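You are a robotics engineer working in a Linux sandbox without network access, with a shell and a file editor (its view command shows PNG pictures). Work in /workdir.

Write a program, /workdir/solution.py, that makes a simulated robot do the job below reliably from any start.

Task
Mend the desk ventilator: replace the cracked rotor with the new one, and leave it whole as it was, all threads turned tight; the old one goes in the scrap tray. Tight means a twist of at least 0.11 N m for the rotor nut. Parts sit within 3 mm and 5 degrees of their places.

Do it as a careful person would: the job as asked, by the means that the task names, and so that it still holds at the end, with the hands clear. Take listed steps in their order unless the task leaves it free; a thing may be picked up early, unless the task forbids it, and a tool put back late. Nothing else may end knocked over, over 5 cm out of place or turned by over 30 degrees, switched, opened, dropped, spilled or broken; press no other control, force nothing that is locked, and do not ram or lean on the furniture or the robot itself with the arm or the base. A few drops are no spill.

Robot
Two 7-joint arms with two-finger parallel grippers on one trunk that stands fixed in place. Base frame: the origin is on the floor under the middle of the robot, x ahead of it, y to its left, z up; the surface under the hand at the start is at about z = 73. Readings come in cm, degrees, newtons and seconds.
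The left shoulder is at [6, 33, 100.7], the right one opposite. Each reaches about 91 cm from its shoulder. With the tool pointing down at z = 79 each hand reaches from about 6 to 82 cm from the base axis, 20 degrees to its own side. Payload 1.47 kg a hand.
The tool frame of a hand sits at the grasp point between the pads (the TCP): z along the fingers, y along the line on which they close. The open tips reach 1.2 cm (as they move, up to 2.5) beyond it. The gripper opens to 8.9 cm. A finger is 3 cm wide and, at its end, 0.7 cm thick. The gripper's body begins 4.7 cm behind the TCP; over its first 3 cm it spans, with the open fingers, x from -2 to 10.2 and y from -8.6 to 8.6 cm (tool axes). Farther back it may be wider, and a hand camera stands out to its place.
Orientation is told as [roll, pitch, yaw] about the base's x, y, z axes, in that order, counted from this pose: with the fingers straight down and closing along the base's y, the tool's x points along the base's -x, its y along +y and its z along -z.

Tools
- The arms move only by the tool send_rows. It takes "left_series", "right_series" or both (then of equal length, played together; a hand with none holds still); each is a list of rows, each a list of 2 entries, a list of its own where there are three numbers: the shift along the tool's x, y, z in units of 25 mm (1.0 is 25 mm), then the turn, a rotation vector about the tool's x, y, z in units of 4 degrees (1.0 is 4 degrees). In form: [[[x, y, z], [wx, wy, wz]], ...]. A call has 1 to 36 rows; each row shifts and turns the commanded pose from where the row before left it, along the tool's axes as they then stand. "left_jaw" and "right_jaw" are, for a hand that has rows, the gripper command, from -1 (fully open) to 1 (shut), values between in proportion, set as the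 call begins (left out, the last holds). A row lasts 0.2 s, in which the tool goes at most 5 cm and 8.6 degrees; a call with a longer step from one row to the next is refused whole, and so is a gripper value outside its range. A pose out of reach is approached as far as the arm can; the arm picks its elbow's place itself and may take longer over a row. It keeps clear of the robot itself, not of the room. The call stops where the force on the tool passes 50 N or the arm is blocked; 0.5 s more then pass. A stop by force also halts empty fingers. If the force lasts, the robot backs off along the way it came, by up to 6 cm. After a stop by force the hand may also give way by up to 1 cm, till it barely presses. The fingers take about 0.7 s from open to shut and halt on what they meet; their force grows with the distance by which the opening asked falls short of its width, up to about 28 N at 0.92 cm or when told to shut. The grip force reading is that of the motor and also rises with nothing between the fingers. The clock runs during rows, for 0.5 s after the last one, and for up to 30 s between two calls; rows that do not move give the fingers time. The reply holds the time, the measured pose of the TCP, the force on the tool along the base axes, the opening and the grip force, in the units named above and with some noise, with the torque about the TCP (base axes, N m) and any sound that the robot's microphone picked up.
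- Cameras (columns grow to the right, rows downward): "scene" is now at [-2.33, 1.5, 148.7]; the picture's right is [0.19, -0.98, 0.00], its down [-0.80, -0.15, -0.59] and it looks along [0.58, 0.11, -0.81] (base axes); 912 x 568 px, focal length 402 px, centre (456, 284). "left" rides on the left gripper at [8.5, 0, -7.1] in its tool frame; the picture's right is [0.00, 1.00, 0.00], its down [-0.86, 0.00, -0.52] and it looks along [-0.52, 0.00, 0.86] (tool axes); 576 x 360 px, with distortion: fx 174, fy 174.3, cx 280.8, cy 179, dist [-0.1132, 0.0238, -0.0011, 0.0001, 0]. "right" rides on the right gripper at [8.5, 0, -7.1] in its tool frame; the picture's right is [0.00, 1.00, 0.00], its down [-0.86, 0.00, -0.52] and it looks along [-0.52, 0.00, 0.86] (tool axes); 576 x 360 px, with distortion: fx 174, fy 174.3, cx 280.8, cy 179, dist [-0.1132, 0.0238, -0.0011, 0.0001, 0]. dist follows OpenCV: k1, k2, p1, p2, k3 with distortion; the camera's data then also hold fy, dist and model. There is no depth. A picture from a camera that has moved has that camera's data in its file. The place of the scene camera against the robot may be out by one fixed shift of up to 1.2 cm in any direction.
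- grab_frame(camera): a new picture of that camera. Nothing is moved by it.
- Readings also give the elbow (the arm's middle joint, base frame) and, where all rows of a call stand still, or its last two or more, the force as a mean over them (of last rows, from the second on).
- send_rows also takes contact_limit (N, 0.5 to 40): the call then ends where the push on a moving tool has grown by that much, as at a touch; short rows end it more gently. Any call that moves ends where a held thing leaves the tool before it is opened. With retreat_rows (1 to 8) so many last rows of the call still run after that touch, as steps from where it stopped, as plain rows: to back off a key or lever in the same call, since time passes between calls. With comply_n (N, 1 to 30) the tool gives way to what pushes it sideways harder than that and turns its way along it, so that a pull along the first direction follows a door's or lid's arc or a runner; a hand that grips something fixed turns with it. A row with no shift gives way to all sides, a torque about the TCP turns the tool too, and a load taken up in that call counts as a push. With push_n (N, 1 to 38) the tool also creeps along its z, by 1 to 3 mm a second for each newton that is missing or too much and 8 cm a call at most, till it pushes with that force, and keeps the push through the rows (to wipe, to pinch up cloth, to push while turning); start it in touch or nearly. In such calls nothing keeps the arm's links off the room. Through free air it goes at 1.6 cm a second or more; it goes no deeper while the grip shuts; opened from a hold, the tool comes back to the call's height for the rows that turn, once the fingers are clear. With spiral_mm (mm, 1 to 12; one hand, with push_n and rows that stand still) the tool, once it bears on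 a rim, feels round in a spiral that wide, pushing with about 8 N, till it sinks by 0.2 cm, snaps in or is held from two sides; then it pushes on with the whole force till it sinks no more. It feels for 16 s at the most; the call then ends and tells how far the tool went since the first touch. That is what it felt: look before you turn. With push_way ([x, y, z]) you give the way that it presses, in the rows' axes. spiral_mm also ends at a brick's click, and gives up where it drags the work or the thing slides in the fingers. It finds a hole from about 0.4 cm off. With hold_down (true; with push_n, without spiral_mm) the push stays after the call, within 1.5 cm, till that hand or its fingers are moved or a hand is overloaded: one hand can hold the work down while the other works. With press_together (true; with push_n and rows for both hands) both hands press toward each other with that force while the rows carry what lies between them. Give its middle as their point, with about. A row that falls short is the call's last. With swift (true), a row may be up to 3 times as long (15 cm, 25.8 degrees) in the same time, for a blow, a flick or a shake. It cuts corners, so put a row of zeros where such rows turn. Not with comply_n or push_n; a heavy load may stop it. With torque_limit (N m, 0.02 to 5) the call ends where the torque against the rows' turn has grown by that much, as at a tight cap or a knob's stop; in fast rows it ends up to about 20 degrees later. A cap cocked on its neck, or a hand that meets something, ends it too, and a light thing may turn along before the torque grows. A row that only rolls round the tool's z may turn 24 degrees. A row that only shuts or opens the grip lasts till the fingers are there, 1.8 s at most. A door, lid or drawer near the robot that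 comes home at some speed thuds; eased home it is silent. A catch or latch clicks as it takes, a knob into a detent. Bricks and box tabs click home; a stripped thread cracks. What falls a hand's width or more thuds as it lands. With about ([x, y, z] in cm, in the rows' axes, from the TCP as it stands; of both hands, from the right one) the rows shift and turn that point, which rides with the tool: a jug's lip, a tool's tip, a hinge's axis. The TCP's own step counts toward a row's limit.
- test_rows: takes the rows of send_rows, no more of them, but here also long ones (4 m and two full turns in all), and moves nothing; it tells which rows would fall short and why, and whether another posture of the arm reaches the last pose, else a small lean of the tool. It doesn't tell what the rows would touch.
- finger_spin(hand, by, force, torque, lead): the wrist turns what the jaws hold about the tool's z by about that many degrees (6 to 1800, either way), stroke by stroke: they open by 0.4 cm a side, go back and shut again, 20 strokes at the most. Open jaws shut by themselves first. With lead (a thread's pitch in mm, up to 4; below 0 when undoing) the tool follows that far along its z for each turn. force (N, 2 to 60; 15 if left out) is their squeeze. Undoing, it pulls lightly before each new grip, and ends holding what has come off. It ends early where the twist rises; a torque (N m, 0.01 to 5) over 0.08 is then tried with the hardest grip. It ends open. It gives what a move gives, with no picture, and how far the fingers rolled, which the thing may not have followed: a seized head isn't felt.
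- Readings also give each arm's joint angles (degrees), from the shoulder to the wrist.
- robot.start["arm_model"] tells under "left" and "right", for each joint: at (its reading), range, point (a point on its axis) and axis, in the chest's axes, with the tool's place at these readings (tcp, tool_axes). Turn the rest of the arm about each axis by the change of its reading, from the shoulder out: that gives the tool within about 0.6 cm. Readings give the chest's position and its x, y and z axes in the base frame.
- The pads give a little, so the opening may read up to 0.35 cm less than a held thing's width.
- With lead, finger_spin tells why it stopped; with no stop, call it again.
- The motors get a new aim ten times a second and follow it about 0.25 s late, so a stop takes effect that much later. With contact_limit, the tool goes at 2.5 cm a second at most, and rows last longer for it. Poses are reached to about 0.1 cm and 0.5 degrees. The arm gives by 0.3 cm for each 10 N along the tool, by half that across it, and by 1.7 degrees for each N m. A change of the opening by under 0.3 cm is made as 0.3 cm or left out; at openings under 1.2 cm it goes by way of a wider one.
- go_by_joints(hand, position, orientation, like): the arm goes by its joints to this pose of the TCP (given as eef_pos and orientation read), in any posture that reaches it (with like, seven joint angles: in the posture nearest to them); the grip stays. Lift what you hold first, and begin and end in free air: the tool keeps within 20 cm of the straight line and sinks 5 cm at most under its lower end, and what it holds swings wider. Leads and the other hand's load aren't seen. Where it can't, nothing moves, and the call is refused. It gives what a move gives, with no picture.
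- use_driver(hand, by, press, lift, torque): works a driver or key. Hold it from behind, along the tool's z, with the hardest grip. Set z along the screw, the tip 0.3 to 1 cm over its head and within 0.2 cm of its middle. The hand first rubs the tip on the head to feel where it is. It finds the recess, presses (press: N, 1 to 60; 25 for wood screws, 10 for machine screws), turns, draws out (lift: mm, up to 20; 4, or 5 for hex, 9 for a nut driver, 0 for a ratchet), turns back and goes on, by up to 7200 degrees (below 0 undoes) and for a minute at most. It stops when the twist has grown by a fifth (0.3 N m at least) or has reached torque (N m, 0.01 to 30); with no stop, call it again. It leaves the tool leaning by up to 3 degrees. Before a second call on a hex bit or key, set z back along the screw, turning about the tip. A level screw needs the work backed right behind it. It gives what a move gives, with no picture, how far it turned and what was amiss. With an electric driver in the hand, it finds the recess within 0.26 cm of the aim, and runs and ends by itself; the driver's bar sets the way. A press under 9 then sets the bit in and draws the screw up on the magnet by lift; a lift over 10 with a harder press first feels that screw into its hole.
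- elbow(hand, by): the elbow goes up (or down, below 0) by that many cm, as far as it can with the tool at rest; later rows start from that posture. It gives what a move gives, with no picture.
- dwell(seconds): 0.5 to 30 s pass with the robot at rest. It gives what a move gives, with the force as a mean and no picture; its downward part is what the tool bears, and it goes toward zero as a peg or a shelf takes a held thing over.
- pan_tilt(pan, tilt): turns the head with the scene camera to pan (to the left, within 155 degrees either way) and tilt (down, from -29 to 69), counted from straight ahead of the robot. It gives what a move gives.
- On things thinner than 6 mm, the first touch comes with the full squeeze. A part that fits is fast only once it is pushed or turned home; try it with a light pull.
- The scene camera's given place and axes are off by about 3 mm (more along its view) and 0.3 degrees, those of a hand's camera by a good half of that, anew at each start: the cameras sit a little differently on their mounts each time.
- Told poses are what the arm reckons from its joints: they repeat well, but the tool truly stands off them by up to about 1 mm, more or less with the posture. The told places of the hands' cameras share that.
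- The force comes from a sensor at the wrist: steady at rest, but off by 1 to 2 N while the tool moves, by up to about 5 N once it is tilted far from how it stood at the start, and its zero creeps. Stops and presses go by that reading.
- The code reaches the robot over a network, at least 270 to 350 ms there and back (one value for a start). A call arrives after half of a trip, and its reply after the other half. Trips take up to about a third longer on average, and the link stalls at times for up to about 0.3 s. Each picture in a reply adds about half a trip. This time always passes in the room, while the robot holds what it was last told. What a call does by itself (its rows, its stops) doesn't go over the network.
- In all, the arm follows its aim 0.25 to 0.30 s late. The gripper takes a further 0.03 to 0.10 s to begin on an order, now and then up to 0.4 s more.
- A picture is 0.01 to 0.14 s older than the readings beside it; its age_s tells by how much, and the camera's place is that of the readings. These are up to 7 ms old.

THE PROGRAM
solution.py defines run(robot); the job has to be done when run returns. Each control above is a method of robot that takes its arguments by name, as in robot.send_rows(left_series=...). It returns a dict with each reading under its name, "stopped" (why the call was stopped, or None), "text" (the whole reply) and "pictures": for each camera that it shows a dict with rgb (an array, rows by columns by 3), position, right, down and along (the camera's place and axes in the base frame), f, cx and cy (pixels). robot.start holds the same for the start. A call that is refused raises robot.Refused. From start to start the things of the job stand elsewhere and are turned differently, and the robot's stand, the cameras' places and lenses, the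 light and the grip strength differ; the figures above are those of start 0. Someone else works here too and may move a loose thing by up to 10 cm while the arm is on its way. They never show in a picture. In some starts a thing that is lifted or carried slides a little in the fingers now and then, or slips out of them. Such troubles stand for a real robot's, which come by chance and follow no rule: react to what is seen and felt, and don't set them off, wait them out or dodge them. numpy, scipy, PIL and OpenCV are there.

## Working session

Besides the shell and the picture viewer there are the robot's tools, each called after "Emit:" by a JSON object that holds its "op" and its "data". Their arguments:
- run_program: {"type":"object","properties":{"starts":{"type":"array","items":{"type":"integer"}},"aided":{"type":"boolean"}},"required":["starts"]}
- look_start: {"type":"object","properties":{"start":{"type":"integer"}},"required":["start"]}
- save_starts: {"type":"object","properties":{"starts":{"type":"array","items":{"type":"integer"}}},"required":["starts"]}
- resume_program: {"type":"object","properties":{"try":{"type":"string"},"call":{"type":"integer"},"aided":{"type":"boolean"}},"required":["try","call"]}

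Start 0 reads:
t: 0.0
left_eef_pos: [35.58, 16.46, 109.32]
left_orientation: [0.0, 0.0, 0.1]
left_force: [0.1, 0.0, 0.0]
left_wrist_torque: [0.01, 0.0, 0.0]
left_finger_gap: 8.88
left_grip_force: 0.1
left_joint angles: [29.5, -26.8, -0.2, 121.7, -0.1, 85.0, -150.6]
left_elbow: [-1.42, 37.2, 129.21]
right_eef_pos: [37.35, -11.78, 113.6]
right_orientation: [-0.1, 0.0, 0.1]
right_force: [0.0, 0.0, 0.0]
right_wrist_torque: [0.0, 0.01, 0.0]
right_finger_gap: 8.88
right_grip_force: 0.1
right_joint angles: [54.9, -18.7, -16.4, 107.1, -5.3, 90.8, -140.9]
right_elbow: [4.61, -37.6, 130.09]
chest position: [-0.0, 0.01, 100.7]
chest axes: [[1.0, 0.0004, 0.0], [-0.0004, 1.0, 0.0], [0.0, 0.0, 1.0]]
head pan, tilt: [10.8, 54.1]
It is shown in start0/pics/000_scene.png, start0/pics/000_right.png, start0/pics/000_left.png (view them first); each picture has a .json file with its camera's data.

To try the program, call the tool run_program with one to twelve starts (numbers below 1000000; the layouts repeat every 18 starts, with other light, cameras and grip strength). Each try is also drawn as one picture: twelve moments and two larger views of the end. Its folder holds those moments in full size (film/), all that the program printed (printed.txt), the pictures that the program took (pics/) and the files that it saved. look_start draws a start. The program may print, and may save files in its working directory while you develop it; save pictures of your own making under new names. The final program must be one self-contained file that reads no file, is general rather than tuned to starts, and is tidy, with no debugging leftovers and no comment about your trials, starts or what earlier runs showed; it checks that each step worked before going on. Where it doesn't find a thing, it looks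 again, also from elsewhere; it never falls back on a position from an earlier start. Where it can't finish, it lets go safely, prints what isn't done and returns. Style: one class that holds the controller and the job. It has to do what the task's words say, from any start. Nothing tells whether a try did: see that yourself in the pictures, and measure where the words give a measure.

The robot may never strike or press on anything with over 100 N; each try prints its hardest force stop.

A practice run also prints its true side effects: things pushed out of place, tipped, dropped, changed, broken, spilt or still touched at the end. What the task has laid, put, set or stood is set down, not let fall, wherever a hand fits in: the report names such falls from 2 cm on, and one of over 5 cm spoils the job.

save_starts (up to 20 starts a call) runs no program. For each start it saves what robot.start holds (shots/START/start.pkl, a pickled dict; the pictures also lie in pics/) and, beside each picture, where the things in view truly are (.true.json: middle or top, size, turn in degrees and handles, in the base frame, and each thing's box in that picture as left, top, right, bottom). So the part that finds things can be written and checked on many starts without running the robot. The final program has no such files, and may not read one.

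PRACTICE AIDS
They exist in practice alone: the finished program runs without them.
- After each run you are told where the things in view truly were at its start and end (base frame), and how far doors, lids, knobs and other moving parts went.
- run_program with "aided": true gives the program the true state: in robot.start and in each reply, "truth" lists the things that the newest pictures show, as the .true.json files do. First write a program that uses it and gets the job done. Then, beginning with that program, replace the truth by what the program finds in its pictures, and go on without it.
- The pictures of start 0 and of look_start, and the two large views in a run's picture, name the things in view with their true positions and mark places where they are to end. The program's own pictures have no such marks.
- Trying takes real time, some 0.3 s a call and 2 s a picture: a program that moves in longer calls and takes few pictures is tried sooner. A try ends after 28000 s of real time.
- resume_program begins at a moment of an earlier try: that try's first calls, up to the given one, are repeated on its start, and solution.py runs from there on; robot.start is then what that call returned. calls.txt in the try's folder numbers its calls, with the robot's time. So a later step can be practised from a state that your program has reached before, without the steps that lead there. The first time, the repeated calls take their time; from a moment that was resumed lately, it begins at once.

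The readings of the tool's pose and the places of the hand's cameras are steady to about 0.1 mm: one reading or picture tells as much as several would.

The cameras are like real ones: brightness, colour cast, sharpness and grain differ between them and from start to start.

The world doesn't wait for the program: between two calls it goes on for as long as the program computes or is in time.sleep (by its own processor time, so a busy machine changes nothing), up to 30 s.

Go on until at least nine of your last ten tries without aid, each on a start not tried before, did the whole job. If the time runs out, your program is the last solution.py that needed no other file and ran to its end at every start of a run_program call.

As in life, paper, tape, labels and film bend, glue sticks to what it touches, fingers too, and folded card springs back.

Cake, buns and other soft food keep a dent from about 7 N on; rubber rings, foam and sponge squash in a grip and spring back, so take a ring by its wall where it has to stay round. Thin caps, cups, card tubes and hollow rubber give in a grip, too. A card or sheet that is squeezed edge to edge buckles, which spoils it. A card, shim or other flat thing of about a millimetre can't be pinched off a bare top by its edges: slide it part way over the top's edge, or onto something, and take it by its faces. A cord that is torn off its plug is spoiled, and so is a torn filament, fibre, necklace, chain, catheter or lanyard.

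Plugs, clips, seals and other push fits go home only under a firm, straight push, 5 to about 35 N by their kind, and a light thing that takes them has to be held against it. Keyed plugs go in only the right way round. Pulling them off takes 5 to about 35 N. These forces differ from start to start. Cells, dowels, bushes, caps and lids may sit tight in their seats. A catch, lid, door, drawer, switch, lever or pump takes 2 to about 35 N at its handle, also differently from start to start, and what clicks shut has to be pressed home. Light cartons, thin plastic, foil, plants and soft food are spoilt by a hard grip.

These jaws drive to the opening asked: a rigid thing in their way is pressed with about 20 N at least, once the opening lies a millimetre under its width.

```bash
cd /workdir; ls -laR . | head -50; cat start0/pics/*.json; nproc; python3 -V
```

```text
.:
total 16
drwxr-xr-x  4 agent agent 4096 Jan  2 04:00 .
drwxr-xr-x 22 root  root  4096 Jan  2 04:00 ..
drwxr-xr-x  2 agent agent 4096 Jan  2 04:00 pics
drwxr-xr-x  3 agent agent 4096 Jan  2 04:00 start0

./pics:
total 8
drwxr-xr-x 2 agent agent 4096 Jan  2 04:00 .
drwxr-xr-x 4 agent agent 4096 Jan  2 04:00 ..

./start0:
total 12
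drwxr-xr-x 3 agent agent 4096 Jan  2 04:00 .
drwxr-xr-x 4 agent agent 4096 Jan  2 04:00 ..
drwxr-xr-x 2 agent agent 4096 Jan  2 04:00 pics

./start0/pics:
total 1312
drwxr-xr-x 2 agent agent   4096 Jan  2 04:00 .
drwxr-xr-x 3 agent agent   4096 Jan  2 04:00 ..
-rw-r--r-- 1 agent agent    271 Jan  1  1970 000_left.json
-rw-r--r-- 1 agent agent 255368 Jan  1  1970 000_left.png
-rw-r--r-- 1 agent agent    273 Jan  1  1970 000_right.json
-rw-r--r-- 1 agent agent 277108 Jan  1  1970 000_right.png
-rw-r--r-- 1 agent agent    193 Jan  1  1970 000_scene.json
-rw-r--r-- 1 agent agent 785279 Jan  1  1970 000_scene.png
{"position": [26.91, 16.47, 116.4], "right": [-0.0006, 1.0, 0.0014], "down": [0.8553, -0.0002, 0.5182], "along": [0.5182, 0.0015, -0.8553], "f": 174.0, "cx": 280.8, "cy": 179.0, "fy": 174.3, "dist": [-0.1132, 0.0238, -0.0011, 0.0001, 0], "model": "radial", "age_s": 0.05}{"position": [28.78, -11.79, 120.82], "right": [-0.0011, 1.0, 0.0006], "down": [0.8555, 0.0006, 0.5179], "along": [0.5179, 0.0011, -0.8555], "f": 174.0, "cx": 280.8, "cy": 179.0, "fy": 174.3, "dist": [-0.1132, 0.0238, -0.0011, 0.0001, 0], "model": "radial", "age_s": 0.049}{"position": [-2.33, 1.5, 148.7], "right": [0.1881, -0.9821, 0.0], "down": [-0.7957, -0.1524, -0.5862], "along": [0.5758, 0.1103, -0.8101], "f": 402.5, "cx": 456.0, "cy": 284.0, "age_s": 0.039}2
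Python 3.13.15
```

View /workdir/start0/pics/000_scene.png

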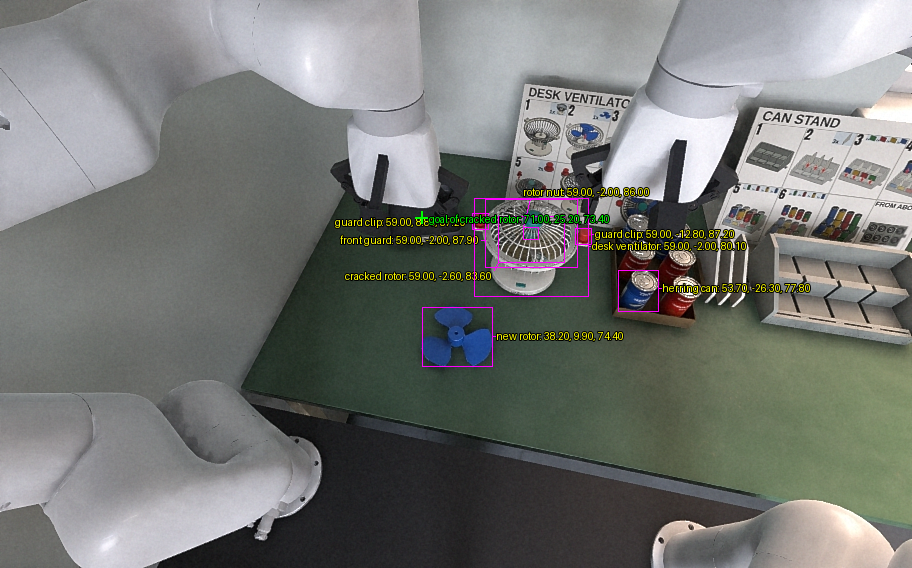

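View /workdir/start0/pics/000_left.png

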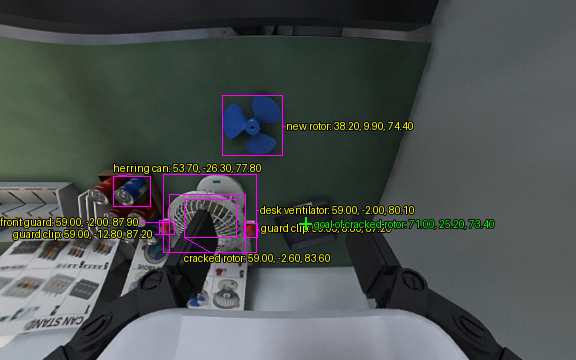

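View /workdir/start0/pics/000_right.png

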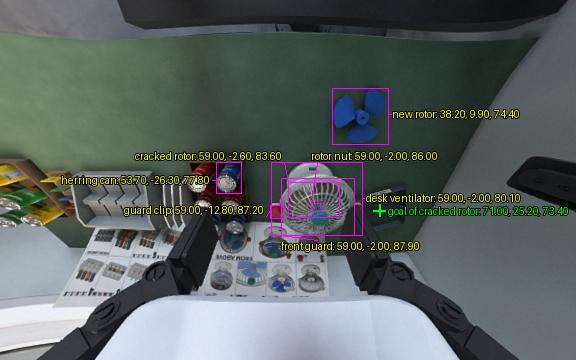

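Emit:
{"op": "save_starts", "data": {"starts": [0,1,2,3,4,5,6,7,8,9,10,11,12,13,14,15,16,17]}}

```text
shots/0: start.pkl, pics/000_scene.true.json, pics/000_right.true.json, pics/000_left.true.json
shots/1: start.pkl, pics/000_scene.true.json, pics/000_right.true.json, pics/000_left.true.json
shots/2: start.pkl, pics/000_scene.true.json, pics/000_right.true.json, pics/000_left.true.json
shots/3: start.pkl, pics/000_scene.true.json, pics/000_right.true.json, pics/000_left.true.json
shots/4: start.pkl, pics/000_scene.true.json, pics/000_right.true.json, pics/000_left.true.json
shots/5: start.pkl, pics/000_scene.true.json, pics/000_right.true.json, pics/000_left.true.json
shots/6: start.pkl, pics/000_scene.true.json, pics/000_right.true.json, pics/000_left.true.json
shots/7: start.pkl, pics/000_scene.true.json, pics/000_right.true.json, pics/000_left.true.json
shots/8: start.pkl, pics/000_scene.true.json, pics/000_right.true.json, pics/000_left.true.json
shots/9: start.pkl, pics/000_scene.true.json, pics/000_right.true.json, pics/000_left.true.json
shots/10: start.pkl, pics/000_scene.true.json, pics/000_right.true.json, pics/000_left.true.json
shots/11: start.pkl, pics/000_scene.true.json, pics/000_right.true.json, pics/000_left.true.json
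shots/12: start.pkl, pics/000_scene.true.json, pics/000_right.true.json, pics/000_left.true.json
shots/13: start.pkl, pics/000_scene.true.json, pics/000_right.true.json, pics/000_left.true.json
shots/14: start.pkl, pics/000_scene.true.json, pics/000_right.true.json, pics/000_left.true.json
shots/15: start.pkl, pics/000_scene.true.json, pics/000_right.true.json, pics/000_left.true.json
shots/16: start.pkl, pics/000_scene.true.json, pics/000_right.true.json, pics/000_left.true.json
shots/17: start.pkl, pics/000_scene.true.json, pics/000_right.true.json, pics/000_left.true.json
```

Emit:
{"op": "look_start", "data": {"start": 1}}

```text
t: 0.0
left_eef_pos: [35.03, 17.52, 110.72]
left_orientation: [0.0, 0.0, 0.0]
left_force: [0.0, -0.1, 0.0]
left_wrist_torque: [0.01, 0.01, 0.0]
left_finger_gap: 8.88
left_grip_force: 0.0
left_joint angles: [27.1, -28.2, 0.7, 120.5, 0.3, 87.8, -152.3]
left_elbow: [-2.31, 37.08, 129.01]
right_eef_pos: [43.61, -15.54, 105.57]
right_orientation: [0.0, 0.0, 0.0]
right_force: [0.0, 0.0, -0.1]
right_wrist_torque: [-0.01, 0.0, -0.01]
right_finger_gap: 8.88
right_grip_force: 0.1
right_joint angles: [83.7, -21.1, -49.6, 115.1, -16.2, 79.4, -140.9]
right_elbow: [9.2, -40.8, 129.31]
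chest position: [-0.02, 0.01, 100.69]
chest axes: [[1.0, 0.0004, 0.0], [-0.0004, 1.0, 0.0], [0.0, 0.0, 1.0]]
head pan, tilt: [1.4, 54.0]
pictures: runs/002_start1/pics/000_scene.png, runs/002_start1/pics/000_right.png, runs/002_start1/pics/000_left.png
```

```bash
cd /workdir; ls shots/0/pics; cat shots/0/pics/000_scene.true.json; echo; python3 -c "
import pickle,pprint
d=pickle.load(open('shots/0/start.pkl','rb'))
for k,v in d.items():
    if k=='pictures':
        for c,p in v.items():
            print(c,{a:(b if a!='rgb' else b.shape) for a,b in p.items()})
    else: print(k,':',v)
"
```

```text
000_left.json
000_left.png
000_left.true.json
000_right.json
000_right.png
000_right.true.json
000_scene.json
000_scene.png
000_scene.true.json
{"time_s": 0.0, "things": [{"name": "new rotor", "centre": [38.2, 9.9, 74.4], "size": [13.9, 14.5, 2.8], "yaw": 17.0, "tilt": 0, "foot_top_z": [73.0, 75.8], "box": [422, 307, 492, 366]}, {"name": "front guard", "centre": [59.0, -2.0, 87.9], "size": [19.2, 19.2, 4.9], "yaw": -90.0, "tilt": 0, "foot_top_z": [85.5, 90.4], "box": [485, 199, 577, 267]}, {"name": "rotor nut", "centre": [59.0, -2.0, 86.0], "size": [3.0, 3.0, 2.0], "yaw": -90.0, "tilt": 0, "foot_top_z": [85.0, 87.0], "box": [523, 227, 538, 239]}, {"name": "guard clip", "centre": [59.0, 8.8, 87.2], "size": [3.3, 3.3, 2.1], "yaw": -90.0, "tilt": 0, "foot_top_z": [86.1, 88.2], "box": [472, 213, 488, 229]}, {"name": "guard clip", "centre": [59.0, -12.8, 87.2], "size": [3.3, 3.3, 2.1], "yaw": -90.0, "tilt": 0, "foot_top_z": [86.1, 88.2], "box": [575, 228, 591, 244]}, {"name": "cracked rotor", "centre": [59.0, -2.6, 83.6], "size": [13.9, 14.5, 2.8], "yaw": -90.0, "tilt": 0, "foot_top_z": [82.2, 85.0], "box": [498, 216, 564, 262]}, {"name": "scrap", "top": [71.0, 25.2, 73.4], "size":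 [17.4, 17.4], "yaw": -70.0}, {"name": "herring can", "centre": [53.7, -26.3, 77.8], "size": [5.3, 5.3, 8.8], "yaw": -56.0, "tilt": 0, "foot_top_z": [73.4, 82.2], "box": [618, 270, 658, 311]}, {"name": "desk ventilator", "centre": [59.0, -2.0, 80.1], "size": [24.0, 20.2, 14.3], "yaw": -90.0, "tilt": 0, "foot_top_z": [73.0, 87.3], "box": [474, 198, 588, 296]}]}
stopped : None
text : t: 0.0
left_eef_pos: [35.58, 16.46, 109.32]
left_orientation: [0.0, 0.0, 0.1]
left_force: [0.1, 0.0, 0.0]
left_wrist_torque: [0.01, 0.0, 0.0]
left_finger_gap: 8.88
left_grip_force: 0.1
left_joint angles: [29.5, -26.8, -0.2, 121.7, -0.1, 85.0, -150.6]
left_elbow: [-1.42, 37.2, 129.21]
right_eef_pos: [37.35, -11.78, 113.6]
right_orientation: [-0.1, 0.0, 0.1]
right_force: [0.0, 0.0, 0.0]
right_wrist_torque: [0.0, 0.01, 0.0]
right_finger_gap: 8.88
right_grip_force: 0.1
right_joint angles: [54.9, -18.7, -16.4, 107.1, -5.3, 90.8, -140.9]
right_elbow: [4.61, -37.6, 130.09]
chest position: [-0.0, 0.01, 100.7]
chest axes: [[1.0, 0.0004, 0.0], [-0.0004, 1.0, 0.0], [0.0, 0.0, 1.0]]
head pan, tilt: [10.8, 54.1]
t : 0.0
left_eef_pos : [35.58, 16.46, 109.32]
left_orientation : [0.0, 0.0, 0.1]
left_force : [0.1, 0.0, 0.0]
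left_wrist_torque : [0.01, 0.0, 0.0]
left_finger_gap : 8.88
left_grip_force : 0.1
left_joint angles : [29.5, -26.8, -0.2, 121.7, -0.1, 85.0, -150.6]
left_elbow : [-1.42, 37.2, 129.21]
right_eef_pos : [37.35, -11.78, 113.6]
right_orientation : [-0.1, 0.0, 0.1]
right_force : [0.0, 0.0, 0.0]
right_wrist_torque : [0.0, 0.01, 0.0]
right_finger_gap : 8.88
right_grip_force : 0.1
right_joint angles : [54.9, -18.7, -16.4, 107.1, -5.3, 90.8, -140.9]
right_elbow : [4.61, -37.6, 130.09]
chest position : [-0.0, 0.01, 100.7]
chest axes : [[1.0, 0.0004, 0.0], [-0.0004, 1.0, 0.0], [0.0, 0.0, 1.0]]
head pan, tilt : [10.8, 54.1]
scene {'position': array([ -2.33,   1.5 , 148.7 ]), 'right': array([ 0.1881, -0.9821,  0.    ]), 'down': array([-0.7957, -0.1524, -0.5862]), 'along': array([ 0.5758,  0.1103, -0.8101]), 'f': 402.5, 'cx': 456.0, 'cy': 284.0, 'age_s': 0.039, 'rgb': (568, 912, 3)}
right {'position': array([ 28.78, -11.79, 120.82]), 'right': array([-1.1e-03,  1.0e+00,  6.0e-04]), 'down': array([8.555e-01, 6.000e-04, 5.179e-01]), 'along': array([ 0.5179,  0.0011, -0.8555]), 'f': 174.0, 'cx': 280.8, 'cy': 179.0, 'fy': 174.3, 'dist': array([-1.132e-01,  2.380e-02, -1.100e-03,  1.000e-04,  0.000e+00]), 'model': 'radial', 'age_s': 0.049, 'rgb': (360, 576, 3)}
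left {'position': array([ 26.91,  16.47, 116.4 ]), 'right': array([-6.0e-04,  1.0e+00,  1.4e-03]), 'down': array([ 8.553e-01, -2.000e-04,  5.182e-01]), 'along': array([ 0.5182,  0.0015, -0.8553]), 'f': 174.0, 'cx': 280.8, 'cy': 179.0, 'fy': 174.3, 'dist': array([-1.132e-01,  2.380e-02, -1.100e-03,  1.000e-04,  0.000e+00]), 'model': 'radial', 'age_s': 0.05, 'rgb': (360, 576, 3)}
arm_model : {'left': {'at': [29.47, -26.8, -0.19, 121.72, -0.08, 85.03, -150.62], 'range': [[-175.0, 175.0], [-116.0, 118.0], [-175.0, 175.0], [-3.0, 181.0], [-175.0, 175.0], [-95.0, 178.0], [-175.0, 175.0]], 'point': [[6.0, 33.0, 0.0], [6.0, 33.0, 0.0], [-5.5, 39.5, 26.15], [-1.42, 37.21, 28.52], [28.92, 20.19, 33.3], [28.92, 20.19, 33.3], [35.56, 16.46, 23.61]], 'axis': [[0.0, 0.0, -1.0], [0.492, 0.8706, 0.0], [0.3926, -0.2219, -0.8925], [0.4895, 0.872, -0.0015], [-0.8687, 0.4878, 0.0857], [0.4896, 0.872, 0.0], [-0.0008, 0.0004, 1.0]], 'slides': [False, False, False, False, False, False, False], 'tcp': [35.57, 16.46, 8.63], 'tool_axes': [[-1.0, -0.0013, -0.0008], [-0.0013, 1.0, -0.0004], [0.0008, -0.0004, -1.0]]}, 'right': {'at': [54.91, -18.68, -16.43, 107.13, -5.26, 90.83, -140.87], 'range': [[-175.0, 175.0], [-116.0, 118.0], [-175.0, 175.0], [-3.0, 181.0], [-175.0, 175.0], [-95.0, 178.0], [-175.0, 175.0]], 'point': [[6.0, -33.0, 0.0], [6.0, -33.0, 0.0], [0.61, -40.68, 27.76], [4.56, -37.63, 29.37], [31.45, -16.59, 37.58], [31.45, -16.59, 37.58], [37.34, -11.79, 27.88]], 'axis': [[0.0, 0.0, 1.0], [-0.8182, 0.5749, 0.0], [-0.1841, -0.262, 0.9473], [-0.6308, 0.7707, 0.0906], [0.7746, 0.6323, 0.0144], [-0.6324, 0.7747, -0.0011], [0.0006, -0.001, -1.0]], 'slides': [False, False, False, False, False, False, False], 'tcp': [37.35, -11.8, 12.9], 'tool_axes': [[-1.0, -0.0017, -0.0006], [-0.0017, 1.0,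 -0.001], [0.0006, -0.001, -1.0]]}}
```

```bash
cd /workdir; python3 -c "
import json,glob
for s in range(18):
    seen={}
    for f in glob.glob(f'shots/{s}/pics/*.true.json'):
        d=json.load(open(f))
        L=d if isinstance(d,list) else d.get('things',d)
        for t in L:
            seen[(t['name'],str(t.get('middle',t.get('top'))))]=t
    print('---',s)
    for k,t in sorted(seen.items()): print({a:b for a,b in t.items() if a!='box'})
" | head -80; python3 -c "
from PIL import Image
for j in range(3):
    W=Image.new('RGB',(912*2,568*3))
    for i in range(6):
        W.paste(Image.open(f'/workdir/shots/{j*6+i}/pics/000_scene.png'),((i%2)*912,(i//2)*568))
    W.save(f'/tmp/m{j}.png')
"
```

```text
--- 0
{'name': 'cracked rotor', 'centre': [59.0, -2.6, 83.6], 'size': [13.9, 14.5, 2.8], 'yaw': -90.0, 'tilt': 0, 'foot_top_z': [82.2, 85.0]}
{'name': 'desk ventilator', 'centre': [59.0, -2.0, 80.1], 'size': [24.0, 20.2, 14.3], 'yaw': -90.0, 'tilt': 0, 'foot_top_z': [73.0, 87.3]}
{'name': 'front guard', 'centre': [59.0, -2.0, 87.9], 'size': [19.2, 19.2, 4.9], 'yaw': -90.0, 'tilt': 0, 'foot_top_z': [85.5, 90.4]}
{'name': 'guard clip', 'centre': [59.0, -12.8, 87.2], 'size': [3.3, 3.3, 2.1], 'yaw': -90.0, 'tilt': 0, 'foot_top_z': [86.1, 88.2]}
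{'name': 'herring can', 'centre': [53.7, -26.3, 77.8], 'size': [5.3, 5.3, 8.8], 'yaw': -56.0, 'tilt': 0, 'foot_top_z': [73.4, 82.2]}
{'name': 'new rotor', 'centre': [38.2, 9.9, 74.4], 'size': [13.9, 14.5, 2.8], 'yaw': 17.0, 'tilt': 0, 'foot_top_z': [73.0, 75.8]}
{'name': 'rotor nut', 'centre': [59.0, -2.0, 86.0], 'size': [3.0, 3.0, 2.0], 'yaw': -90.0, 'tilt': 0, 'foot_top_z': [85.0, 87.0]}
{'name': 'scrap', 'top': [71.0, 25.2, 73.4], 'size': [17.4, 17.4], 'yaw': -70.0}
--- 1
{'name': 'card tray', 'centre': [62.0, -30.5, 74.7], 'size': [16.0, 24.3, 3.4], 'yaw': -90.0, 'tilt': 0, 'foot_top_z': [73.0, 76.4]}
{'name': 'cracked rotor', 'centre': [59.0, -2.6, 83.6], 'size': [13.9, 14.5, 2.8], 'yaw': -90.0, 'tilt': 0, 'foot_top_z': [82.2, 85.0]}
{'name': 'desk ventilator', 'centre': [59.0, -2.0, 80.1], 'size': [24.0, 20.2, 14.3], 'yaw': -90.0, 'tilt': 0, 'foot_top_z': [73.0, 87.3]}
{'name': 'divider', 'centre': [64.0, -42.7, 78.2], 'size': [0.6, 14.0, 9.0], 'yaw': -90.0, 'tilt': 0, 'foot_top_z': [73.7, 82.7]}
{'name': 'front guard', 'centre': [59.0, -2.0, 87.9], 'size': [19.2, 19.2, 4.9], 'yaw': -90.0, 'tilt': 0, 'foot_top_z': [85.5, 90.4]}
{'name': 'guard clip', 'centre': [59.0, -12.8, 87.2], 'size': [3.3, 3.3, 2.1], 'yaw': -90.0, 'tilt': 0, 'foot_top_z': [86.1, 88.2]}
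{'name': 'herring can', 'centre': [70.3, -34.6, 77.8], 'size': [5.3, 5.3, 8.8], 'yaw': -139.0, 'tilt': 0, 'foot_top_z': [73.4, 82.2]}
{'name': 'new rotor', 'centre': [37.4, 9.7, 74.4], 'size': [13.9, 14.5, 2.8], 'yaw': -137.0, 'tilt': 0, 'foot_top_z': [73.0, 75.8]}
{'name': 'rotor nut', 'centre': [59.0, -2.0, 86.0], 'size': [3.0, 3.0, 2.0], 'yaw': -90.0, 'tilt': 0, 'foot_top_z': [85.0, 87.0]}
{'name': 'scrap', 'top': [69.0, 25.3, 73.4], 'size': [17.4, 17.4], 'yaw': -92.0}
{'name': 'tomato paste can', 'centre': [62.0, -34.6, 77.8], 'size': [5.3, 5.3, 8.8], 'yaw': -88.0, 'tilt': 0, 'foot_top_z': [73.4, 82.2]}
--- 2
{'name': 'cracked rotor', 'centre': [59.0, -2.6, 83.6], 'size': [13.9, 14.5, 2.8], 'yaw': -90.0, 'tilt': 0, 'foot_top_z': [82.2, 85.0]}
{'name': 'desk ventilator', 'centre': [59.0, -2.0, 80.1], 'size': [24.0, 20.2, 14.3], 'yaw': -90.0, 'tilt': 0, 'foot_top_z': [73.0, 87.3]}
{'name': 'front guard', 'centre': [59.0, -2.0, 87.9], 'size': [19.2, 19.2, 4.9], 'yaw': -90.0, 'tilt': 0, 'foot_top_z': [85.5, 90.4]}
{'name': 'guard clip', 'centre': [59.0, -12.8, 87.2], 'size': [3.3, 3.3, 2.1], 'yaw': -90.0, 'tilt': 0, 'foot_top_z': [86.1, 88.2]}
{'name': 'herring can', 'centre': [53.7, -26.3, 77.8], 'size': [5.3, 5.3, 8.8], 'yaw': -56.0, 'tilt': 0, 'foot_top_z': [73.4, 82.2]}
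{'name': 'new rotor', 'centre': [48.3, 21.4, 74.4], 'size': [13.9, 14.5, 2.8], 'yaw': 82.0, 'tilt': 0, 'foot_top_z': [73.0, 75.8]}
{'name': 'rotor nut', 'centre': [59.0, -2.0, 86.0], 'size': [3.0, 3.0, 2.0], 'yaw': -90.0, 'tilt': 0, 'foot_top_z': [85.0, 87.0]}
{'name': 'scrap', 'top': [71.6, 23.5, 73.4], 'size': [17.4, 17.4], 'yaw': -79.0}
{'name': 'tomato paste can', 'centre': [62.0, -26.3, 77.8], 'size': [5.3, 5.3, 8.8], 'yaw': -100.0, 'tilt': 0, 'foot_top_z': [73.4, 82.2]}
--- 3
{'name': 'card tray', 'centre': [62.0, -30.5, 74.7], 'size': [16.0, 24.3, 3.4], 'yaw': -90.0, 'tilt': 0, 'foot_top_z': [73.0, 76.4]}
{'name': 'cracked rotor', 'centre': [59.0, -2.6, 83.6], 'size': [13.9, 14.5, 2.8], 'yaw': -90.0, 'tilt': 0, 'foot_top_z': [82.2, 85.0]}
{'name': 'desk ventilator', 'centre': [59.0, -2.0, 80.1], 'size': [24.0, 20.2, 14.3], 'yaw': -90.0, 'tilt': 0, 'foot_top_z': [73.0, 87.3]}
{'name': 'divider', 'centre': [64.0, -42.7, 78.2], 'size': [0.6, 14.0, 9.0], 'yaw': -90.0, 'tilt': 0, 'foot_top_z': [73.7, 82.7]}
{'name': 'front guard', 'centre': [59.0, -2.0, 87.9], 'size': [19.2, 19.2, 4.9], 'yaw': -90.0, 'tilt': 0, 'foot_top_z': [85.5, 90.4]}
{'name': 'guard clip', 'centre': [59.0, -12.8, 87.2], 'size': [3.3, 3.3, 2.1], 'yaw': -90.0, 'tilt': 0, 'foot_top_z': [86.1, 88.2]}
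{'name': 'herring can', 'centre': [70.3, -34.6, 77.8], 'size': [5.3, 5.3, 8.8], 'yaw': -139.0, 'tilt': 0, 'foot_top_z': [73.4, 82.2]}
{'name': 'new rotor', 'centre': [52.4, 27.3, 74.4], 'size': [13.9, 14.5, 2.8], 'yaw': 64.0, 'tilt': 0, 'foot_top_z': [73.0, 75.8]}
{'name': 'rotor nut', 'centre': [59.0, -2.0, 86.0], 'size': [3.0, 3.0, 2.0], 'yaw': -90.0, 'tilt': 0, 'foot_top_z': [85.0, 87.0]}
{'name': 'scrap', 'top': [79.3, 20.8, 73.4], 'size': [17.4, 17.4], 'yaw': -90.0}
{'name': 'tomato paste can', 'centre': [62.0, -34.6, 77.8], 'size': [5.3, 5.3, 8.8], 'yaw': -88.0, 'tilt': 0, 'foot_top_z': [73.4, 82.2]}
--- 4
{'name': 'card tray', 'centre': [62.0, -25.5, 74.7], 'size': [16.0, 24.3, 3.4], 'yaw': -90.0, 'tilt': 0, 'foot_top_z': [73.0, 76.4]}
{'name': 'cracked rotor', 'centre': [59.0, 2.4, 83.6], 'size': [13.9, 14.5, 2.8], 'yaw': -90.0, 'tilt': 0, 'foot_top_z': [82.2, 85.0]}
{'name': 'desk ventilator', 'centre': [59.0, 3.0, 80.1], 'size': [24.0, 20.2, 14.3], 'yaw': -90.0, 'tilt': 0, 'foot_top_z': [73.0, 87.3]}
{'name': 'front guard', 'centre': [59.0, 3.0, 87.9], 'size': [19.2, 19.2, 4.9], 'yaw': -90.0, 'tilt': 0, 'foot_top_z': [85.5, 90.4]}
{'name': 'guard clip', 'centre': [59.0, -7.8, 87.2], 'size': [3.3, 3.3, 2.1], 'yaw': -90.0, 'tilt': 0, 'foot_top_z': [86.1, 88.2]}
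{'name': 'herring can', 'centre': [53.7, -21.3, 77.8], 'size': [5.3, 5.3, 8.8], 'yaw': -56.0, 'tilt': 0, 'foot_top_z': [73.4, 82.2]}
{'name': 'new rotor', 'centre': [49.2, 34.8, 74.4], 'size': [13.9, 14.5, 2.8], 'yaw': -109.0, 'tilt': 0, 'foot_top_z': [73.0, 75.8]}
{'name': 'rotor nut', 'centre': [59.0, 3.0, 86.0], 'size': [3.0, 3.0, 2.0], 'yaw': -90.0, 'tilt': 0, 'foot_top_z': [85.0, 87.0]}
{'name': 'scrap', 'top': [75.0, 29.5, 73.4], 'size': [17.4, 17.4], 'yaw': -77.0}
{'name': 'tomato paste can', 'centre': [62.0, -29.6, 77.8], 'size': [5.3, 5.3, 8.8], 'yaw': -88.0, 'tilt': 0, 'foot_top_z': [73.4, 82.2]}
--- 5
{'name': 'cracked rotor', 'centre': [59.0, -2.6, 83.6], 'size': [13.9, 14.5, 2.8], 'yaw': -90.0, 'tilt': 0, 'foot_top_z': [82.2, 85.0]}
{'name': 'desk ventilator', 'centre': [59.0, -2.0, 80.1], 'size': [24.0, 20.2, 14.3], 'yaw': -90.0, 'tilt': 0, 'foot_top_z': [73.0, 87.3]}
{'name': 'front guard', 'centre': [59.0, -2.0, 87.9], 'size': [19.2, 19.2, 4.9], 'yaw': -90.0, 'tilt': 0, 'foot_top_z': [85.5, 90.4]}
{'name': 'guard clip', 'centre': [59.0, -12.8, 87.2], 'size': [3.3, 3.3, 2.1], 'yaw': -90.0, 'tilt': 0, 'foot_top_z': [86.1, 88.2]}
{'name': 'herring can', 'centre': [53.7, -26.4, 77.8], 'size': [5.3, 5.3, 8.8], 'yaw': -56.0, 'tilt': 0, 'foot_top_z': [73.4, 82.2]}
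{'name': 'new rotor', 'centre': [45.0, 24.8, 74.4], 'size': [13.9, 14.5, 2.8], 'yaw': 135.0, 'tilt': 0, 'foot_top_z': [73.0, 75.8]}
{'name': 'rotor nut', 'centre': [59.0, -2.0, 86.0], 'size': [3.0, 3.0, 2.0], 'yaw': -90.0, 'tilt': 0, 'foot_top_z': [85.0, 87.0]}
{'name': 'scrap', 'top': [70.4, 24.4, 73.4], 'size': [17.4, 17.4], 'yaw': -96.0}
{'name': 'scrap tray', 'centre': [70.4, 24.4, 74.4], 'size': [18.0, 18.0, 2.8], 'yaw': -96.0, 'tilt': 0, 'foot_top_z': [73.0, 75.8]}
{'name': 'tomato paste can', 'centre': [62.0, -26.3, 77.8], 'size': [5.3, 5.3, 8.8], 'yaw': -100.0, 'tilt': 0, 'foot_top_z': [73.4, 82.2]}
--- 6
{'name': 'cracked rotor', 'centre': [64.0, 2.4, 83.6], 'size': [13.9, 14.5, 2.8], 'yaw': -90.0, 'tilt': 0, 'foot_top_z': [82.2, 85.0]}
{'name': 'desk ventilator', 'centre': [64.0, 3.0, 80.1], 'size': [24.0, 20.2, 14.3], 'yaw': -90.0, 'tilt': 0, 'foot_top_z': [73.0, 87.3]}
{'name': 'front guard', 'centre': [64.0, 3.0, 87.9], 'size': [19.2, 19.2, 4.9], 'yaw': -90.0, 'tilt': 0, 'foot_top_z': [85.5, 90.4]}
{'name': 'guard clip', 'centre': [64.0, -7.8, 87.2], 'size': [3.3, 3.3, 2.1], 'yaw': -90.0, 'tilt': 0, 'foot_top_z': [86.1, 88.2]}
{'name': 'herring can', 'centre': [58.7, -21.4, 77.8], 'size': [5.3, 5.3, 8.8], 'yaw': -56.0, 'tilt': 0, 'foot_top_z': [73.4, 82.2]}
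{'name': 'new rotor', 'centre': [42.9, 29.5, 74.4], 'size': [13.9, 14.5, 2.8], 'yaw': 46.0, 'tilt': 0, 'foot_top_z': [73.0, 75.8]}
{'name': 'rotor nut', 'centre': [64.0, 3.0, 86.0], 'size': [3.0, 3.0, 2.0], 'yaw': -90.0, 'tilt': 0, 'foot_top_z': [85.0, 87.0]}
{'name': 'scrap', 'top': [75.8, 31.8, 73.4], 'size': [17.4, 17.4], 'yaw': -89.0}
{'name': 'tomato paste can', 'centre': [67.0, -21.3, 77.8], 'size': [5.3, 5.3, 8.8], 'yaw': -100.0, 'tilt': 0, 'foot_top_z': [73.4, 82.2]}
--- 7
{'name': 'cracked rotor', 'centre': [64.0, 7.4, 83.6], 'size': [13.9, 14.5, 2.8], 'yaw': -90.0, 'tilt': 0, 'foot_top_z': [82.2, 85.0]}
{'name': 'desk ventilator', 'centre': [64.0, 8.0, 80.1], 'size': [24.0, 20.2, 14.3], 'yaw': -90.0, 'tilt': 0, 'foot_top_z': [73.0, 87.3]}
{'name': 'front guard', 'centre': [64.0, 8.0, 87.9], 'size': [19.2, 19.2, 4.9], 'yaw': -90.0, 'tilt': 0, 'foot_top_z': [85.5, 90.4]}
{'name': 'guard clip', 'centre': [64.0, -2.8, 87.2], 'size': [3.3, 3.3, 2.1], 'yaw': -90.0, 'tilt': 0, 'foot_top_z': [86.1, 88.2]}Exception ignored on flushing sys.stdout:
BrokenPipeError: [Errno 32] Broken pipe
```

```bash
cd /workdir; python3 -c "
import json,glob
for s in range(18):
    seen={}
    for f in glob.glob(f'shots/{s}/pics/*.true.json'):
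        d=json.load(open(f))
        for t in d['things']:
            seen[(t['name'],str(t.get('centre',t.get('top'))))]=t
    print('---',s, '; '.join(f\"{t['name']} {t.get('centre',t.get('top'))[:2]} {t['yaw']}\" for k,t in sorted(seen.items()) if t['name'] not in ('front guard','rotor nut','cracked rotor')))
"; ls /tmp/m*.png
```

```text
--- 0 desk ventilator [59.0, -2.0] -90.0; guard clip [59.0, -12.8] -90.0; guard clip [59.0, 8.8] -90.0; herring can [53.7, -26.3] -56.0; new rotor [38.2, 9.9] 17.0; scrap [71.0, 25.2] -70.0
--- 1 card tray [62.0, -30.5] -90.0; desk ventilator [59.0, -2.0] -90.0; divider [64.0, -42.7] -90.0; guard clip [59.0, -12.8] -90.0; guard clip [59.0, 8.8] -90.0; herring can [53.7, -26.3] -56.0; herring can [70.3, -26.3] -140.0; herring can [70.3, -34.6] -139.0; new rotor [37.4, 9.7] -137.0; scrap [69.0, 25.3] -92.0; tomato paste can [53.7, -34.6] -73.0; tomato paste can [62.0, -26.3] -100.0; tomato paste can [62.0, -34.6] -88.0
--- 2 desk ventilator [59.0, -2.0] -90.0; guard clip [59.0, -12.8] -90.0; guard clip [59.0, 8.8] -90.0; herring can [53.7, -26.3] -56.0; new rotor [48.3, 21.4] 82.0; scrap [71.6, 23.5] -79.0; tomato paste can [53.7, -34.6] -73.0; tomato paste can [62.0, -26.3] -100.0
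--- 3 card tray [62.0, -30.5] -90.0; desk ventilator [59.0, -2.0] -90.0; divider [64.0, -42.7] -90.0; guard clip [59.0, -12.8] -90.0; guard clip [59.0, 8.8] -90.0; herring can [53.7, -26.3] -56.0; herring can [70.3, -26.3] -140.0; herring can [70.3, -34.6] -139.0; new rotor [52.4, 27.3] 64.0; scrap [79.3, 20.8] -90.0; tomato paste can [53.7, -34.6] -73.0; tomato paste can [62.0, -26.3] -100.0; tomato paste can [62.0, -34.6] -88.0
--- 4 card tray [62.0, -25.5] -90.0; desk ventilator [59.0, 3.0] -90.0; guard clip [59.0, -7.8] -90.0; guard clip [59.0, 13.8] -90.0; herring can [53.7, -21.3] -56.0; new rotor [49.2, 34.8] -109.0; scrap [75.0, 29.5] -77.0; tomato paste can [53.7, -29.6] -73.0; tomato paste can [62.0, -21.3] -100.0; tomato paste can [62.0, -29.6] -88.0
--- 5 desk ventilator [59.0, -2.0] -90.0; guard clip [59.0, -12.8] -90.0; guard clip [59.0, 8.8] -90.0; herring can [53.7, -26.4] -56.0; new rotor [45.0, 24.8] 135.0; scrap [70.4, 24.4] -96.0; scrap tray [70.4, 24.4] -96.0; tomato paste can [53.7, -34.7] -73.0; tomato paste can [62.0, -26.3] -100.0
--- 6 desk ventilator [64.0, 3.0] -90.0; guard clip [64.0, -7.8] -90.0; guard clip [64.0, 13.8] -90.0; herring can [58.7, -21.4] -56.0; new rotor [42.9, 29.5] 46.0; scrap [75.8, 31.8] -89.0; tomato paste can [58.7, -29.7] -73.0; tomato paste can [67.0, -21.3] -100.0
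--- 7 desk ventilator [64.0, 8.0] -90.0; guard clip [64.0, -2.8] -90.0; guard clip [64.0, 18.8] -90.0; herring can [58.7, -16.3] -56.0; new rotor [41.8, 26.5] 166.0; scrap [79.7, 33.5] -100.0; tomato paste can [58.7, -24.6] -73.0; tomato paste can [67.0, -16.3] -100.0; tomato paste can [67.0, -24.6] -88.0
--- 8 guard clip [59.0, -12.8] -90.0; guard clip [59.0, 8.8] -90.0; herring can [53.7, -26.4] -56.0; new rotor [40.2, 23.8] 19.0; scrap [68.9, 28.1] -97.0
--- 9 card tray [62.0, -30.5] -90.0; desk ventilator [59.0, -2.0] -90.0; guard clip [59.0, -12.8] -90.0; guard clip [59.0, 8.8] -90.0; herring can [53.7, -26.3] -56.0; herring can [70.3, -26.3] -140.0; herring can [70.3, -34.6] -139.0; new rotor [56.9, 29.5] -8.0; scrap [78.0, 23.6] -88.0; tomato paste can [53.7, -34.6] -73.0; tomato paste can [62.0, -26.3] -100.0; tomato paste can [62.0, -34.6] -88.0
--- 10 desk ventilator [59.0, -2.0] -90.0; guard clip [59.0, -12.8] -90.0; guard clip [59.0, 8.8] -90.0; herring can [53.7, -26.3] -56.0; new rotor [43.1, 22.6] -81.0; scrap [73.5, 25.2] -104.0; tomato paste can [53.7, -34.6] -73.0; tomato paste can [62.0, -26.3] -100.0; tomato paste can [62.0, -34.6] -88.0
--- 11 desk ventilator [59.0, -2.0] -90.0; guard clip [59.0, -12.8] -90.0; guard clip [59.0, 8.8] -90.0; herring can [53.7, -26.3] -56.0; new rotor [48.0, 29.6] 60.0; scrap [74.7, 25.0] -105.0; tomato paste can [53.7, -34.6] -73.0; tomato paste can [62.0, -26.3] -100.0
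--- 12 card tray [62.0, -30.5] -90.0; desk ventilator [59.0, -2.0] -90.0; divider [64.0, -42.7] -90.0; guard clip [59.0, -12.8] -90.0; guard clip [59.0, 8.8] -90.0; herring can [53.7, -26.4] -56.0; herring can [70.3, -26.3] -140.0; herring can [70.3, -34.6] -139.0; new rotor [42.3, 27.2] 111.0; scrap [80.4, 21.9] -92.0; tomato paste can [53.7, -34.7] -73.0; tomato paste can [62.0, -26.3] -100.0; tomato paste can [62.0, -34.7] -88.0
--- 13 desk ventilator [59.0, 3.0] -90.0; guard clip [59.0, -7.8] -90.0; guard clip [59.0, 13.8] -90.0; herring can [53.7, -21.4] -56.0; new rotor [57.9, 25.9] -1.0; scrap [76.5, 28.3] -87.0
--- 14 desk ventilator [64.0, -2.0] -90.0; guard clip [64.0, -12.8] -90.0; guard clip [64.0, 8.8] -90.0; herring can [58.7, -26.3] -56.0; new rotor [53.9, 22.8] -104.0; scrap [81.3, 22.7] -84.0; tomato paste can [58.7, -34.6] -73.0
--- 15 desk ventilator [64.0, 3.0] -90.0; guard clip [64.0, -7.8] -90.0; guard clip [64.0, 13.8] -90.0; herring can [58.7, -21.4] -56.0; new rotor [44.1, 31.6] 14.0; scrap [88.3, 20.9] -106.0; tomato paste can [58.7, -29.7] -73.0; tomato paste can [67.0, -21.3] -100.0
--- 16 card tray [62.0, -30.5] -90.0; desk ventilator [59.0, -2.0] -90.0; divider [64.0, -42.7] -90.0; guard clip [59.0, -12.8] -90.0; guard clip [59.0, 8.8] -90.0; herring can [53.7, -26.4] -56.0; herring can [70.3, -26.3] -140.0; herring can [70.3, -34.6] -139.0; new rotor [38.7, 17.5] 100.0; scrap [74.3, 26.2] -124.0; tomato paste can [53.7, -34.7] -73.0; tomato paste can [62.0, -26.3] -100.0; tomato paste can [62.0, -34.7] -88.0
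--- 17 card tray [62.0, -30.5] -90.0; desk ventilator [59.0, -2.0] -90.0; divider [64.0, -42.7] -90.0; guard clip [59.0, -12.8] -90.0; guard clip [59.0, 8.8] -90.0; herring can [53.7, -26.3] -56.0; herring can [70.3, -26.3] -140.0; herring can [70.3, -34.6] -139.0; new rotor [50.9, 24.4] -18.0; scrap [81.6, 20.8] -90.0; tomato paste can [53.7, -34.6] -73.0; tomato paste can [62.0, -26.3] -100.0; tomato paste can [62.0, -34.6] -88.0
/tmp/m0.png
/tmp/m1.png
/tmp/m2.png
```

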